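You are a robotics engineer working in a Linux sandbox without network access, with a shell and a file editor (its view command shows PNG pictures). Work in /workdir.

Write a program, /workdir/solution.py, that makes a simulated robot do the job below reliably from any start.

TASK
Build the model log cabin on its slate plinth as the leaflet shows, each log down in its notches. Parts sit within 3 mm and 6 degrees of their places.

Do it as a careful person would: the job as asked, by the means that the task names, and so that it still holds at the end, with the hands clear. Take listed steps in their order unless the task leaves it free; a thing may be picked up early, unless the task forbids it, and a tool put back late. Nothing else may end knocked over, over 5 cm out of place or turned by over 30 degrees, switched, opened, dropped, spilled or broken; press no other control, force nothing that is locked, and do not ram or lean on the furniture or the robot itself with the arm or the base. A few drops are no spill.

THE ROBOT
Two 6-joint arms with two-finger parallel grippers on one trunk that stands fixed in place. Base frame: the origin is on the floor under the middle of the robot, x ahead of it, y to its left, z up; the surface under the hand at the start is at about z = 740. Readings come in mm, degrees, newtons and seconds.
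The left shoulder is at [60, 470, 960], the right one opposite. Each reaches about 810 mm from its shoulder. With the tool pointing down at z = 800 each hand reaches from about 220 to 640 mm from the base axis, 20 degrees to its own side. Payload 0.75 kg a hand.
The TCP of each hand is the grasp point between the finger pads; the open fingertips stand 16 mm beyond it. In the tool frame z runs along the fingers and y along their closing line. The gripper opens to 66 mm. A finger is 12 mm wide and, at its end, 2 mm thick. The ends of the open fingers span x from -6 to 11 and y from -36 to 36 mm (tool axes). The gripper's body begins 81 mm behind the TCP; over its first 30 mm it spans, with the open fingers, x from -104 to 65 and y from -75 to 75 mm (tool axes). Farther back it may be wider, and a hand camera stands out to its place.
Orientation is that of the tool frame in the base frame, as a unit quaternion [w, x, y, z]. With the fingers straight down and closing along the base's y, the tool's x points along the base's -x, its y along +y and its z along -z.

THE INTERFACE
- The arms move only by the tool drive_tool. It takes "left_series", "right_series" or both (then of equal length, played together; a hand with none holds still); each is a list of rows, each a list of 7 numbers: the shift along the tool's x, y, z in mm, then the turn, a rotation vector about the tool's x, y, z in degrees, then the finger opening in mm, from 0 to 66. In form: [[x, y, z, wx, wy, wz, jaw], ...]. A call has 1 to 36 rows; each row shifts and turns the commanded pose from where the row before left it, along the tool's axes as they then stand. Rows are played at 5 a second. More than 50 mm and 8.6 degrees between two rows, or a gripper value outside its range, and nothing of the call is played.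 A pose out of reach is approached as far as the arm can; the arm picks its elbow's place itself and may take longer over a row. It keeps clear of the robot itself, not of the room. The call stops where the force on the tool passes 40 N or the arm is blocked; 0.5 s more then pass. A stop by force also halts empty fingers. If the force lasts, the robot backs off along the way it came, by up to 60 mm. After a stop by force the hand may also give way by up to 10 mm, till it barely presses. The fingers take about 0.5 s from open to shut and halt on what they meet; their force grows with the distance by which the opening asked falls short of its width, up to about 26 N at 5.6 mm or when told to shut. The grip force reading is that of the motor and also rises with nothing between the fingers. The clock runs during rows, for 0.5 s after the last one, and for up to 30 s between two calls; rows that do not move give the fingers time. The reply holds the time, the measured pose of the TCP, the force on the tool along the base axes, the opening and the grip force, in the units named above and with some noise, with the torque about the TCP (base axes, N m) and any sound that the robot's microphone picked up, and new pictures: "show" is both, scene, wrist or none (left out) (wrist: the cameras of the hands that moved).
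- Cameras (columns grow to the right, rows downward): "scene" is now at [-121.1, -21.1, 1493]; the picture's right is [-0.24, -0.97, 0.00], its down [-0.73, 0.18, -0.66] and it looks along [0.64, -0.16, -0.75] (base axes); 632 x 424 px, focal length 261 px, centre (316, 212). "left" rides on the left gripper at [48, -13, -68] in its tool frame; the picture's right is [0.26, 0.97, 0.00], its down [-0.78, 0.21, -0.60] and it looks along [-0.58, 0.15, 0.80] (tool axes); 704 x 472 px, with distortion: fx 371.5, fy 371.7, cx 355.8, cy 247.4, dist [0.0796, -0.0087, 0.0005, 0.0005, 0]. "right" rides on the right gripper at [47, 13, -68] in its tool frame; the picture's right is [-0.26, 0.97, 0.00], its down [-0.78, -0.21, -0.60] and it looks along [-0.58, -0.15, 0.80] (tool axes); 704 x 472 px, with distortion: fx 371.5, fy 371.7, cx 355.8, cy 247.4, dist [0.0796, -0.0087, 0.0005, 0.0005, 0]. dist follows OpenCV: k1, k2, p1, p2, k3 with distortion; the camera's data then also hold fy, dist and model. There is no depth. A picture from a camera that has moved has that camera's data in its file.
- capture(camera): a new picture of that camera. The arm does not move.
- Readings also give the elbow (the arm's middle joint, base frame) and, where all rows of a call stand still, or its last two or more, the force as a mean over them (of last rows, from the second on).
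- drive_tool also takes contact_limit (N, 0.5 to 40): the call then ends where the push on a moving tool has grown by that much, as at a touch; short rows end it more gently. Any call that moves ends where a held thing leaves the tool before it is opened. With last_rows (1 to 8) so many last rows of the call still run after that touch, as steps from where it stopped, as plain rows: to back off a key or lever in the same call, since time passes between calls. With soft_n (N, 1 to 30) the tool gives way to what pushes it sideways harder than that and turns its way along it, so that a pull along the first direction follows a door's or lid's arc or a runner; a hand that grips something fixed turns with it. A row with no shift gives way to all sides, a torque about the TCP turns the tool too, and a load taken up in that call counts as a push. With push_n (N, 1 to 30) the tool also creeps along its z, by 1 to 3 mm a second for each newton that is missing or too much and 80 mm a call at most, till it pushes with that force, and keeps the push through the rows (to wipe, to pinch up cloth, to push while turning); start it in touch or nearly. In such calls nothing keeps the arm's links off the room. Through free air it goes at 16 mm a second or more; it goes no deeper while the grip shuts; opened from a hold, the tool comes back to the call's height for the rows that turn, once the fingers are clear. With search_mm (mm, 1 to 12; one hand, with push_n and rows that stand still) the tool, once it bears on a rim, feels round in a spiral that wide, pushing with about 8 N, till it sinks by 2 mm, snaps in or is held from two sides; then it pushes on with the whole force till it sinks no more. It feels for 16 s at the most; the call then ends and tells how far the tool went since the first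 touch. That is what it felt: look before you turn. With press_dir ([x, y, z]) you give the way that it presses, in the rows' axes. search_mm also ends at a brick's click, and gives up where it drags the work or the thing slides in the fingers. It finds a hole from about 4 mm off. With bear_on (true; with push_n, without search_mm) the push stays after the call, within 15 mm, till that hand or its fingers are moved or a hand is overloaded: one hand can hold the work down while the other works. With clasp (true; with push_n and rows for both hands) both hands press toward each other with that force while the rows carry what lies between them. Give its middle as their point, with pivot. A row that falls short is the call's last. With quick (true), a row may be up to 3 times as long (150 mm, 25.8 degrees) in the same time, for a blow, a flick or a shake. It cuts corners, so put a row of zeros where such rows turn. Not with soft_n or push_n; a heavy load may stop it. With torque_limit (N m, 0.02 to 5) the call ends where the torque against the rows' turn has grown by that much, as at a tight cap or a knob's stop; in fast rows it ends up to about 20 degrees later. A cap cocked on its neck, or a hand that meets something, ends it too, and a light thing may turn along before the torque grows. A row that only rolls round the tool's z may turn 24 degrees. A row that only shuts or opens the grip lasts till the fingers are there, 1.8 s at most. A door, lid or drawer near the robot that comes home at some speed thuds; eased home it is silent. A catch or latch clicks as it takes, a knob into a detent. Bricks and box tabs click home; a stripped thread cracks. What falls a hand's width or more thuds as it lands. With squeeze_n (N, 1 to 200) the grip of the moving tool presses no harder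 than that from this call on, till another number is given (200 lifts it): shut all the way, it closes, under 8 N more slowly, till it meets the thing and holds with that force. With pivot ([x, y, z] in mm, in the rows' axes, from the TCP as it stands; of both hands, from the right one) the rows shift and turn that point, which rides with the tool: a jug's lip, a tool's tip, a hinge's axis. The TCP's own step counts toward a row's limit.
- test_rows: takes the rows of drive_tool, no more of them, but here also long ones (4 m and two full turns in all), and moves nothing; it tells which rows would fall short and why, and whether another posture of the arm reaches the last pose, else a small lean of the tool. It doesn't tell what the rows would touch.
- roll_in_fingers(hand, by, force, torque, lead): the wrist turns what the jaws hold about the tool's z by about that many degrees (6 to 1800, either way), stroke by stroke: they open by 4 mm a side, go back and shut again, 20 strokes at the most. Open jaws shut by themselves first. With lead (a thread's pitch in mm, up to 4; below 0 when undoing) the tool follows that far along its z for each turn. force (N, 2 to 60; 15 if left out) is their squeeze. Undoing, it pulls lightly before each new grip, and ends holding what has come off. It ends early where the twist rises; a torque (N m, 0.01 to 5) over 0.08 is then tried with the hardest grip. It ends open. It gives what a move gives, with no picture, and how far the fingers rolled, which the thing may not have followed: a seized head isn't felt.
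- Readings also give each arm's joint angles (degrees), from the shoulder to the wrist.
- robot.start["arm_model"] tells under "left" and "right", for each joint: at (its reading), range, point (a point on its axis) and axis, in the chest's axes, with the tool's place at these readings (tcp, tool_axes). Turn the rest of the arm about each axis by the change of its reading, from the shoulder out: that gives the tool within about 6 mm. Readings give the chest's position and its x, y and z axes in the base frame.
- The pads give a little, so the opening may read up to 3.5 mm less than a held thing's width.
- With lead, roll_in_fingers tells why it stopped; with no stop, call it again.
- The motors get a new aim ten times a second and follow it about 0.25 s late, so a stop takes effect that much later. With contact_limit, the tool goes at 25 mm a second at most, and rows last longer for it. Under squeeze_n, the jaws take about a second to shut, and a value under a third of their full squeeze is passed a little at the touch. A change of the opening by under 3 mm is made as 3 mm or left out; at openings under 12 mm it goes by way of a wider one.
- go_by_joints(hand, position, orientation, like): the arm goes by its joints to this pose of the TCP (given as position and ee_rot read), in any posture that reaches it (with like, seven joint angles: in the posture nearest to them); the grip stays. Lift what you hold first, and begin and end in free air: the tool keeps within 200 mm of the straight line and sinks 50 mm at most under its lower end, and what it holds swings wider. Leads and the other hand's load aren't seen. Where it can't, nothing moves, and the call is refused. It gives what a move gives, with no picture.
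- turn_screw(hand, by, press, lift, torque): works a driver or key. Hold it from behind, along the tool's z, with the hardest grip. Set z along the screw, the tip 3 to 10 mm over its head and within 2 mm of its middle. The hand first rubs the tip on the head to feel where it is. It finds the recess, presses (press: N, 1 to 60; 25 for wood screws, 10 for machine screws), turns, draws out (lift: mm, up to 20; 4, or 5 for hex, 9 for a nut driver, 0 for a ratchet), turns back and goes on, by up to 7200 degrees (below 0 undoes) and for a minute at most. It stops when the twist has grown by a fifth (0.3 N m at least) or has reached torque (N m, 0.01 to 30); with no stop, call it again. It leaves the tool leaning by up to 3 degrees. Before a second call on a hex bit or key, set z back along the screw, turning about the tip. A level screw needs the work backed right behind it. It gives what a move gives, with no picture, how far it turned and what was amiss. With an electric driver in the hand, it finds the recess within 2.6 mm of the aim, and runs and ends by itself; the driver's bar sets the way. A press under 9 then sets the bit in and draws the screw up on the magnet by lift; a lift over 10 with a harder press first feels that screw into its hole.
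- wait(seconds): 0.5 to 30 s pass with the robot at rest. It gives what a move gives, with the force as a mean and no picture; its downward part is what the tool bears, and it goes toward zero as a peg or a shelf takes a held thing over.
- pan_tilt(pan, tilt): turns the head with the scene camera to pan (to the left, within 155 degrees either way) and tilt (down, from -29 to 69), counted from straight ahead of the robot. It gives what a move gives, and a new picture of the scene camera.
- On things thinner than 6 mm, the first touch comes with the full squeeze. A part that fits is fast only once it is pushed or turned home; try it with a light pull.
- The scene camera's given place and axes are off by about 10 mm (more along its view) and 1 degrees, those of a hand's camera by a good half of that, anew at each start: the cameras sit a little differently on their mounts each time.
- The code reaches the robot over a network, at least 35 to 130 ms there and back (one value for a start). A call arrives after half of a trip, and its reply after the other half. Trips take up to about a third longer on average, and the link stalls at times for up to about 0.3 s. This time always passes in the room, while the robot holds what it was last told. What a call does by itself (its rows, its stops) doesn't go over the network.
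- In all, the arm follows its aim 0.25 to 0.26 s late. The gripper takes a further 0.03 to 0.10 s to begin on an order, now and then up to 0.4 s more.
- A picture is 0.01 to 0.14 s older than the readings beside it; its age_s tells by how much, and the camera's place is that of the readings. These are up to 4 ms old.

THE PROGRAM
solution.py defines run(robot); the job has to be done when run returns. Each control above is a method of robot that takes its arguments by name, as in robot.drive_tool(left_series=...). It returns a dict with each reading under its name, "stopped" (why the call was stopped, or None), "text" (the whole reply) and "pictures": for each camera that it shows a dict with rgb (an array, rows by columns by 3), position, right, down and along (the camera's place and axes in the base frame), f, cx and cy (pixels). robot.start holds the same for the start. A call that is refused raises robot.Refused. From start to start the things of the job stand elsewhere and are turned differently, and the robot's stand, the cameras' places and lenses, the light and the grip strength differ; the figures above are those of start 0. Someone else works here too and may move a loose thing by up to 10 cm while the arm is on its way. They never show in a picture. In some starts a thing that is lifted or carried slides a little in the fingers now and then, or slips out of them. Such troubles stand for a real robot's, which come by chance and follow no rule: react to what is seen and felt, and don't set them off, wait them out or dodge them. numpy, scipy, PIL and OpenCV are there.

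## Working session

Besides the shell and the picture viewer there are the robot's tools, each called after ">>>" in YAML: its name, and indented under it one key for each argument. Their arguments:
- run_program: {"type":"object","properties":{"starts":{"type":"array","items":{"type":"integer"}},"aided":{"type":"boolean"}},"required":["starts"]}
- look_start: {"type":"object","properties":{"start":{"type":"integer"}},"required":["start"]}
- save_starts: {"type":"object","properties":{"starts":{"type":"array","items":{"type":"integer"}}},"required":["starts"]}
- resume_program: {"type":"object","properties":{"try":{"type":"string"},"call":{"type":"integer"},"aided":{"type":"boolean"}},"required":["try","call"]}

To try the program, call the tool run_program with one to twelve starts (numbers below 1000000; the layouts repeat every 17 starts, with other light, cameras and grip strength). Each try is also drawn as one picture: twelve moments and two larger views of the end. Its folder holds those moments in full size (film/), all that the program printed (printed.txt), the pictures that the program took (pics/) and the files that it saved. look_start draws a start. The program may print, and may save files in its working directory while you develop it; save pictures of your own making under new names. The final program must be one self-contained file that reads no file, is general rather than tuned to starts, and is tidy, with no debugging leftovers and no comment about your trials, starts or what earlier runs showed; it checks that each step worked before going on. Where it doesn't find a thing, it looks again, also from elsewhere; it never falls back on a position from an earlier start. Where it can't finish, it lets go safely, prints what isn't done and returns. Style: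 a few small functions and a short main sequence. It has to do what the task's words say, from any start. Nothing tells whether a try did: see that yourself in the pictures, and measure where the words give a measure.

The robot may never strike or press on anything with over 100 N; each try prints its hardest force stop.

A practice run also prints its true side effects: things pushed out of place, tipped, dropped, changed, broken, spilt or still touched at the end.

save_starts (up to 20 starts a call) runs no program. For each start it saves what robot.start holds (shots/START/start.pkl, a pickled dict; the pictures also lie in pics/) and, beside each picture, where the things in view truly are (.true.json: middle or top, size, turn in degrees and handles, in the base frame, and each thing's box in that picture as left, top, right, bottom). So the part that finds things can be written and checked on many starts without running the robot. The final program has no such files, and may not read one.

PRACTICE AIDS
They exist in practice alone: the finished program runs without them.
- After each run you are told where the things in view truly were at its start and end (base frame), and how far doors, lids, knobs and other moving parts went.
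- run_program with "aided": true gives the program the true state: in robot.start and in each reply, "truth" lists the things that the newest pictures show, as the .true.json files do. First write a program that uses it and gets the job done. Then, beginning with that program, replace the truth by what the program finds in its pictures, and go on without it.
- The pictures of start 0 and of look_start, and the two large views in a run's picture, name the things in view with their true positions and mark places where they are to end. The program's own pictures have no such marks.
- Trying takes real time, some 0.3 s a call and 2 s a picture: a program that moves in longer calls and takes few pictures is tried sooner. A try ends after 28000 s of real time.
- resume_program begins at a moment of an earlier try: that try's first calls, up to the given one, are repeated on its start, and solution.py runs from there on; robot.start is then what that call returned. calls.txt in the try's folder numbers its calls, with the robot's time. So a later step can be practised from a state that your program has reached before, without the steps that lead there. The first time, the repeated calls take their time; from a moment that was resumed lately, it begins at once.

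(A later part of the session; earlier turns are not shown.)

```bash
cd /workdir/runs/017_start0; ls; grep -v "creep\|explain\|slack\|sink" out.txt | cut -c1-230 | head -150
```

```text
bench_1203.pkl
bench_1626.pkl
bench_1819.pkl
bench_866.pkl
calls.txt
film
film.png
out.txt
pics
printed.txt
rec.pkl
solution.py
st
0 [-1.17  0.61 -0.98 -0.05 -0.57 -0.1 ]
1 [-1.12  1.09 -0.43  0.05 -0.31  0.08]
2 [-2.14  1.85  0.08  1.21 -1.3   0.11]
3 [-1.36  0.89  4.09 -0.34 -0.36  0.91]
4 [-2.99  1.99  0.06  1.33 -0.14 -0.8 ]
5 [-2.19  2.68  1.43 -0.15  3.73 -1.41]
6 [-2.11  1.43 -1.35  0.13  0.06 -0.18]
7 [-1.92  3.67 -0.5   0.14  0.23 -0.33]
8 [-1.65  2.11 -0.37  0.21  0.8  -1.39]
9 [-1.83  2.41 -0.13 -0.54  0.37 -2.23]
10 [-0.81  0.12 -1.37  0.08  1.7  -0.3 ]
STEP 11 long log call 866 time 0 cpu 1 10:47:24
plan left long log [508.57 174.01 758.65] cost 12.1 grip 84 jaw 36 [-30.87  59.44  60.34  -0.39  61.92  59.27] [ 0. -0. -1.]
  sides long log [0.79 0.79 0.65 0.78] [-5.12 -4.45 -4.39 -4.49] [ 1.    0.64 -0.03 -0.73] 0
  seen 0.79 [ 0.36 -2.54 -0.   -0.    0.    0.08] call 869
  gap 19.1 19.7
  hold 0.71 0.71 [-0.7   0.23 -2.27 -0.15 -2.48  0.09] vs nominal [-0.76  0.23 -2.84 -0.15 -2.55  0.09] call 890
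pass cost 14.9 grip 7 [ -37.5    58.04   94.16 -103.47   79.12  136.61] [ 58.93  42.84 109.66 160.03  48.61  23.78] [307.33  44.86 841.78]
  hold 0.53 0.53 [ 0.16  0.01  0.03  0.07  0.32 -0.05] vs nominal [-0.61  0.24 -2.81 -0.08 -2.24  0.04] call 892
  taker sees 0.55 [-0.35  3.1   0.67  2.78  1.08 -0.75] call 895
  gap 19.1 19.7
  hold 0.74 0.74 [ 0.16  0.04 -0.37  0.17  0.7  -0.23] vs nominal [ 1.27  0.04 -0.51  0.17  1.14 -0.23] call 914
  hold 0.65 0.65 [0.51 0.07 0.23 0.12 0.36 0.14] vs nominal [ 1.78  0.12 -0.28  0.29  1.5  -0.09] call 916
  cabin [0.83 0.   0.57 0.   0.   0.   0.   0.   0.   0.   0.23 0.57] [ 0.14  0.11 -0.57 -0.03  0.06 -0.08  0.02]
  target [-0.12 -0.04  0.62  0.03 -0.06  0.08] part [-2.62 -0.4  31.47 -0.8   0.42 -0.14] rise 32.6
  hold 0.55 0.55 [ 0.01  0.01 -0.01 -0.03  0.32  0.07] vs nominal [ 1.79  0.13 -0.29  0.25  1.83 -0.02] call 925
  cabin [0.83 0.   0.42 0.   0.   0.   0.   0.   0.   0.   0.19 0.31] [ 0.13  0.14 -0.68 -0.03  0.15  0.08  0.01]
  target [ 0.18 -0.1   0.74  0.03 -0.15 -0.08] part [-0.43 -1.03 11.5  -0.53 -0.1   0.09] rise 12.3
  SUNK 1.2 caught 8 [ 0.58  0.7   0.    0.36 -0.28  0.19]
  hold 0.53 0.53 [-0.14  0.01  0.05 -0.08  1.1  -0.04] vs nominal [ 1.65  0.14 -0.24  0.17  2.93 -0.06] call 943
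  cabin [0.84 0.   0.09 0.   0.   0.   0.   0.   0.   0.   0.22 0.  ] [-0.07 -0.01 -0.25 -0.09  0.07  0.05 -0.04]
  target [ 0.21  0.12  0.37  0.09 -0.07 -0.05] part [-0.63 -0.77  1.54 -1.52  0.17 -0.16] rise 3.7
  hold 0.54 0.54 [ 0.06  0.01 -0.28 -0.08 -0.56  0.09] vs nominal [ 1.7   0.16 -0.52  0.09  2.37  0.03] call 956
  cabin [0.74 0.   0.45 0.   0.   0.   0.   0.   0.   0.   0.09 0.36] [-0.21 -0.92  1.16 -0.15 -0.16  0.1  -0.06]
  target [ 0.1   1.12 -1.    0.15  0.16 -0.1 ] part [ 0.46 -0.08 13.43  0.26 -0.01  0.32] rise 13.8
  SUNK 1.4 caught 9 [ 4.48  3.14  0.   -0.04 -0.36 -0.53]
  hold 0.65 0.65 [ 0.41 -0.01 -0.01 -0.01  0.68 -0.03] vs nominal [ 2.11  0.14 -0.53  0.08  3.05 -0.  ] call 976
  cabin [0.82 0.   0.   0.   0.   0.   0.   0.   0.   0.19 0.34 0.  ] [-0.3  -1.78  0.08  0.15  0.33 -0.58 -0.05]
  target [-0.04  1.72 -0.21 -0.15 -0.33  0.58] part [-4.29 -4.13  0.47 -0.34  0.79 -0.11] rise 1.0
INSPECT 10 long log 0.79 0.80 [-2.93 -4.38 -0.49 -0.52  0.19 -1.08] off 5.3 rise -0.1 call 990
INSPECT 11 long log 0.79 0.80 [-5.35 -5.48 -0.45 -1.11  0.18 -0.56] off 7.7 rise -0.0 call 990
TROUBLE a long log is out of place call 990
INSPECT 8 short log 0.79 0.80 [-4.21 -5.17 -0.83 -0.31  0.22 -0.74] off 6.7 rise -0.5 call 1002
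INSPECT 9 short log 0.78 0.80 [-5.06 -3.93 -0.67 -0.39  0.38 -0.83] off 6.4 rise -0.2 call 1002
INSPECT 6 long log 0.70 0.80 [-3.05 -3.81 -0.18 -0.36  0.34 -0.27] off 4.9 rise 0.4 call 1008
INSPECT 7 long log 0.32 0.80 [-4.01 -3.49 -0.15 -0.18  0.2  -0.16] off 5.3 rise 0.2 call 1008
INSPECT 4 short log 0.42 0.75 [-2.99 -3.22 -0.36  0.3   1.15  0.1 ] off 4.4 rise 0.2 call 1014
INSPECT 5 short log 0.46 0.75 [-2.55 -2.21  0.36 -3.91  0.39  0.23] off 3.4 rise 4.7 call 1014
INSPECT 2 long log 0.42 0.77 [-2.2  -2.15  0.46  0.8   1.17  0.09] off 3.1 rise 2.2 call 1020
INSPECT 3 long log 0.00 0.77 [-1.34 -0.73 -0.    0.    0.   -0.49] off 1.5 rise 0.0 call 1020
INSPECT 0 short log 0.64 0.79 [-0.53 -1.16 -1.28  0.32  0.17  0.22] off 1.8 rise -0.9 call 1026
INSPECT 1 short log 0.60 0.79 [-0.96 -1.31 -0.46  0.13 -0.27 -0.13] off 1.7 rise -0.3 call 1026
INSPECT 0 short log 0.69 0.79 [-0.45 -1.14 -1.46  0.29  0.52  0.3 ] off 1.9 rise -1.1 call 1032
INSPECT 1 short log 0.60 0.79 [-0.98 -1.4  -0.53  0.21 -0.54 -0.05] off 1.8 rise -0.2 call 1032
  route right 1 leeway -14.9 need -15.9
survey plinth 0.75 | short log 0.00 | short log 0.00 | leaflet 0.82 | roof 0.78 | chimney 0.78 | door 0.74 | door holder 0.00 | flagpole 0.74 | pole holder 0.00 | gable 0.69 | gable 0.76 | gable 0.56 | long log 0.74 | short log 0.
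survey plinth 0.67 | short log 0.00 | short log 0.00 | leaflet 0.82 | roof 0.78 | chimney 0.78 | door 0.73 | flagpole 0.74 | long log 0.74 | short log 0.60 | long log 0.70 | door holder 0.00 | pole holder 0.00 | gable 0.76 | gable
survey plinth 0.75 | short log 0.00 | short log 0.00 | leaflet 0.81 | roof 0.77 | chimney 0.79 | door 0.75 | flagpole 0.73 | long log 0.75 | long log 0.73 | gable 0.76 | gable 0.73 | door holder 0.00 | pole holder 0.00 | gable 0.5
survey plinth 0.75 | short log 0.00 | short log 0.00 | leaflet 0.80 | roof 0.77 | chimney 0.79 | door 0.75 | flagpole 0.73 | long log 0.75 | long log 0.73 | short log 0.71 | door holder 0.00 | pole holder 0.00 | gable 0.76 | gable
survey plinth 0.76 | short log 0.00 | short log 0.00 | leaflet 0.80 | roof 0.76 | chimney 0.79 | door 0.74 | flagpole 0.73 | long log 0.76 | long log 0.73 | short log 0.72 | gable 0.76 | gable 0.73 | door holder 0.00 | pole holder
survey plinth 0.75 | short log 0.00 | short log 0.00 | leaflet 0.80 | roof 0.76 | chimney 0.78 | door 0.74 | flagpole 0.73 | long log 0.76 | long log 0.75 | short log 0.70 | gable 0.76 | gable 0.73 | door holder 0.00 | pole holder
survey plinth 0.76 | short log 0.00 | short log 0.00 | leaflet 0.81 | roof 0.75 | chimney 0.77 | door 0.75 | flagpole 0.71 | long log 0.76 | long log 0.75 | short log 0.75 | door holder 0.00 | pole holder 0.00 | gable 0.73 | gable
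survey plinth 0.76 | short log 0.00 | short log 0.00 | leaflet 0.80 | roof 0.75 | chimney 0.79 | door 0.75 | flagpole 0.71 | long log 0.76 | long log 0.74 | short log 0.77 | gable 0.73 | gable 0.76 | long log 0.73 | door holder 0.
  sides long log [0.77 0.76 0.66 0.74] [-4.17 -3.92 -3.85 -4.09] [ 1.    0.71  0.   -0.71] 0
  sides long log [0.78 0.75 0.67 0.74] [-4.61 -4.09 -4.   -4.08] [ 1.    0.72 -0.02 -0.66] 0
  sides short log [0.77 0.77 0.76 0.76] [-2.   -2.02 -2.   -2.02] [ 1.    0.69 -0.01 -0.71] 1
  sides long log [0.76 0.73 0.7  0.76] [-4.52 -4.14 -3.91 -4.12] [ 1.    0.75  0.06 -0.65] 0
  sides short log [0.76 0.75 0.72 0.73] [-1.77 -1.83 -1.85 -1.8 ] [ 1.    0.66 -0.04 -0.73] 1
  sides short log [0.68 0.72 0.71 0.7 ] [0. 0. 0. 0.] [ 0.99  0.79  0.13 -0.62] 1
STEP 2 long log call 1203 time 1783.6 cpu 252 11:03:36
plan right long log [ 408.99 -198.79  816.32] cost 0.9 grip 4 jaw 36 [ 38.04  37.26  89.15   1.12  51.45 -58.72] [-0.02  0.02 -1.  ]
  sides long log [0.76 0.79 0.77 0.78] [-4.4  -3.48 -3.34 -3.51] [ 1.    0.72  0.01 -0.65] 0
  seen 0.76 [ 0.15 -1.59  2.63 -1.45 -0.75 -0.01] call 1207
  gap 19.1 19.7
  hold 0.73 0.73 [-1.97  0.38  0.45 -0.24  1.11  0.25] vs nominal [-1.42  0.38 -1.03 -0.24  1.08  0.25] call 1226
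plan right long log [ 490.66 -192.72  815.19] cost 1.0 grip 5 jaw 36 [ 33.31  48.42  69.03  -0.53  60.05 -61.96] [-0.  0. -1.]
  sides long log [0.78 0.76 0.77 0.77] [-4.62 -3.83 -3.69 -3.87] [ 1.    0.73  0.02 -0.64] 0
  seen 0.78 [-2.44 -0.59  2.5  -0.59  0.07  1.06] call 1247
  gap 18.7 19.7
  hold 0.76 0.76 [-0.47  0.26 -0.05 -0.34  0.2   0.46] vs nominal [ 0.09  0.26 -0.62 -0.34  0.67  0.46] call 1265
plan right short log [ 444.67 -137.59  806.93] cost 0.9 grip 34 jaw 36 [39.58 48.06 71.64  3.7  56.61 31.93] [-0.03  0.06 -1.  ]
  sides short log [0.7  0.69 0.72 0.69] [-4.41 -4.16 -4.28 -4.8 ] [ 0.63 -0.07 -0.73 -1.  ] 3
  seen 0.69 [ -3.23  -0.1    2.24 131.55  12.49  -2.83] call 1283
plan right short log [ 441.45 -137.69  809.18] cost 15.1 grip 32 jaw 27 [ 53.26  55.75  62.21 -30.33  73.26  54.01] [ 0.28 -0.43 -0.86]
  sides short log [0.57 0.53 0.57 0.6 ] [-4.66 -3.76 -3.33 -3.44] [-1.   -0.71 -0.02  0.71] 0
  seen 0.57 [ 0.29  0.54 -1.61  0.26 -0.53 -0.39] call 1287
  gap 20.3 19.7
  hold 0.48 0.48 [-1.36  0.32  1.1   0.2  -2.07  0.1 ] vs nominal [-1.44  0.32  1.57  0.2  -1.99  0.1 ] call 1308
plan right short log [ 455.46 -252.78  806.41] cost 0.9 grip 35 jaw 36 [29.13 40.28 86.09 -1.7  52.21 24.09] [-0.01 -0.02 -1.  ]
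  sides short log [0.73 0.74 0.75 0.73] [-3.99 -3.75 -3.93 -4.42] [ 0.66 -0.   -0.7  -1.  ] 3
  seen 0.73 [  -1.25   -0.33    1.4  -133.21  -12.46    2.31] call 1326
plan right short log [ 454.22 -253.11  807.81] cost 7.3 grip 2 jaw 36 [ 31.69  33.19  99.44 -11.36  32.7   33.55] [ 0.24  0.02 -0.97]
  sides short log [0.68 0.7  0.69 0.69] [-4.4  -3.58 -3.39 -3.63] [-1.   -0.66  0.02  0.7 ] 0
  seen 0.68 [-0.42 -0.17  0.41  0.25  0.46  0.1 ] call 1330
  gap 18.7 19.7
  hold 0.61 0.61 [-0.35  0.1   0.99 -0.14 -2.5  -0.12] vs nominal [ 1.23  0.1   0.99 -0.14 -1.99 -0.12] call 1349
plan right short log [ 457.64 -254.23  785.39] cost 1.8 grip 35 jaw 36 [25.36 40.85 90.57  8.35 43.36 12.79] [-0.    0.12 -0.99]
  sides short log [0.62 0.55 0.61 0.66] [-2.41 -2.37 -2.39 -2.39] [ 0.76  0.07 -0.68 -1.  ] 0
  seen 0.62 [-1.38  0.01  3.08 -2.94  1.73  0.08] call 1370
  gap 19.1 19.7
  hold 0.37 0.38 [-1.98 -0.01  1.74  0.    1.45  0.35] vs nominal [-2.81 -0.01  0.71  0.    1.3   0.35] call 1390
plan right long log [ 499.67 -427.57  758.85] cost 0.9 grip 4 jaw 36 [ 4.7  44.17 90.64 -1.36 42.27 20.51] [ 0.01 -0.01 -1.  ]
  sides long log [0.81 0.8  0.73 0.8 ] [-4.38 -3.92 -3.52 -3.62] [ 1.    0.71 -0.01 -0.68] 0
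  seen 0.81 [-2.13 -1.59 -0.2   0.43  0.42  0.79] call 1410
  gap 18.7 19.7
  hold 0.80 0.80 [-0.29  0.03  0.18  0.07  0.6  -0.  ] vs nominal [-1.21  0.03 -0.27  0.07  0.42 -0.  ] call 1427
  hold 0.66 0.66 [-0.24  0.16  0.29 -0.23  0.05  0.25] vs nominal [-1.45  0.19  0.02 -0.16  0.47  0.25] call 1429
  cabin [0.47 0.   0.29] [-0.17 -0.02  0.3   0.04 -0.1   0.08 -0.  ]
  target [ 0.04 -0.08 -0.36 -0.04  0.1  -0.08] part [-2.05 -3.23 33.7  -0.38  0.25 -0.38] rise 34.2
  hold 0.62 0.62 [-0.1  -0.09  0.05 -0.16  0.22 -0.14] vs nominal [-1.55  0.1   0.07 -0.31  0.7   0.11] call 1436
  cabin [0.49 0.   0.12] [0.51 0.09 0.28 0.02 0.07 0.1  0.05]
  target [-0.3  -0.14 -0.29 -0.02 -0.07 -0.1 ] part [ 3.77  0.84 20.4  -0.11 -0.24  0.16] rise 20.6
  SUNK 13.5 caught 25 [ 2.88  3.32  0.   -0.03 -0.42 -0.16]
  hold 0.23 0.53 [ 0.57 -0.17 -8.98 -0.72  0.4   0.29] vs nominal [-0.98 -0.07 -8.92 -1.04  1.1   0.4 ] call 1467
  cabin [0.42 0.16 0.33] [-0.   -0.07  0.55  0.01 -0.09  0.03 -0.01]
  target [-0.12  0.05 -0.57 -0.01  0.09 -0.03] part [-2.82 -4.17 22.79 -0.46  0.95 -0.19] rise 23.5
  hold 0.46 0.52 [-3.   -0.3   0.33 -0.26 -1.14 -0.18] vs nominal [-3.98 -0.37 -8.59 -1.3  -0.04  0.2 ] call 1483
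  cabin [0.38 0.   0.09] [-0.01  0.14  0.77  0.05 -0.02  0.09 -0.01]
  target [ 0.05 -0.23 -0.81 -0.05  0.02 -0.09] part [ 1.13  3.85 21.53  1.23  0.12  0.48] rise 23.3
  SUNK 21.0 caught 25 [ 2.44  1.68  0.    0.02 -0.12 -0.52]
  hold 0.49 0.49 [ 0.43 -0.15  0.37  0.06 -0.73 -0.22] vs nominal [-3.55 -0.52 -8.22 -1.25 -0.77 -0.03] call 1512
  cabin [0.47 0.   0.32] [ 0.31  0.87  0.53  0.08 -0.15  0.16  0.  ]
  target [-0.41 -1.04 -0.63 -0.08  0.15 -0.16] part [-1.77 -1.28 20.46  0.75  0.01  0.82] rise 21.5
  hold 0.59 0.59 [-0.16 -0.09  0.04  0.08 -1.25  0.03] vs nominal [-3.7  -0.61 -8.18 -1.17 -2.02 -0.01] call 1531
  cabin [0.41 0.   0.  ] [ 0.28 -0.1   1.    0.02 -0.02  0.06 -0.01]
  target [-0.26  0.05 -1.03 -0.02  0.02 -0.06] part [ 1.52  0.96 21.03  1.36 -0.44 -0.09] rise 23.0
  SUNK 21.3 caught 25 [ 1.97  1.64  0.   -0.01 -0.14 -0.52]
  hold 0.54 0.54 [-0.56 -0.06  0.05  0.12 -0.29  0.02] vs nominal [-4.26 -0.67 -8.13 -1.05 -2.32  0.01] call 1560
  cabin [0.51 0.19 0.33] [ 0.19  1.52  0.41  0.05 -0.11  0.1  -0.  ]
  target [-0.29 -1.62 -0.47 -0.05  0.11 -0.1 ] part [-1.95  0.59 20.66  0.35 -0.02  0.54] rise 21.2
  hold 0.47 0.48 [ 3.52  0.09 -0.7   0.12 -2.58 -0.19] vs nominal [-0.74 -0.58 -8.83 -0.94 -4.89 -0.21] call 1580
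  cabin [0.61 0.   0.05] [ 0.24  0.03  0.46  0.01 -0.    0.06 -0.01]
  target [-0.19 -0.06 -0.47 -0.01  0.   -0.06] part [ 1.3  -3.38 21.63  2.89 -0.12 -0.05] rise 25.7
  SUNK 22.2 caught 25 [ 2.35  1.27  0.   -0.04 -0.05 -0.63]
  hold 0.57 0.57 [-0.11 -0.04  0.21  0.01 -0.32  0.14] vs nominal [-0.85 -0.62 -8.62 -0.93 -5.21 -0.08] call 1609
  cabin [0.54 0.22 0.36] [ 0.1   0.31  0.36 -0.01 -0.09  0.08 -0.01]
  target [-0.19 -0.31 -0.37  0.01  0.09 -0.08] part [-2.32 -0.92 21.92  0.33 -0.02  0.51] rise 22.4
TROUBLE the long log does not go in call 1620
STEP 2 long log call 1626 time 2234.9 cpu 266 11:18:12
  hold 0.59 0.59 [-0.01 -0.05  0.12 -0.05  0.    0.07] vs nominal [-0.87 -0.66 -8.5  -0.98 -5.21  0.  ] call 1628
  cabin [0.46 0.   0.02] [ 0.09 -0.21  0.48  0.03 -0.09  0.08 -0.  ]
  target [-0.21  0.13 -0.53 -0.03  0.09 -0.08] part [-2.75 -2.45 36.83  0.04  0.29 -0.37] rise 37.0
  hold 0.50 0.52 [-4.31  0.22 -1.79  0.1  -0.75  0.16] vs nominal [ -5.18  -0.45 -10.29  -0.87  -5.96   0.15] call 1634
  cabin [0.56 0.   0.07] [ 0.25  0.15  0.36  0.05 -0.03  0.   -0.01]
  target [-0.3  -0.23 -0.4  -0.05  0.03 -0.  ] part [ 1.23  5.77 22.88  0.84 -0.31  0.07] rise 24.1
  SUNK 23.1 caught 25 [ 2.08  2.38  0.    0.17 -0.29 -0.27]
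  hold 0.56 0.56 [-0.08 -0.06  0.53  0.   -0.54 -0.05] vs nominal [-5.25 -0.51 -9.76 -0.88 -6.5   0.1 ] call 1663
  cabin [0.53 0.35 0.29] [-0.05  2.03  0.39 -0.03 -0.07  0.05 -0.01]
  target [-0.03 -1.99 -0.39  0.03  0.07 -0.05] part [-2.29 -0.59 22.57  0.29  0.32  0.37] rise 23.1
  hold 0.49 0.49 [-0.28 -0.1  -0.26 -0.13 -1.65  0.15] vs nominal [ -5.54  -0.62 -10.02  -1.    -8.15   0.25] call 1682
```

View /workdir/runs/017_start0/film.png

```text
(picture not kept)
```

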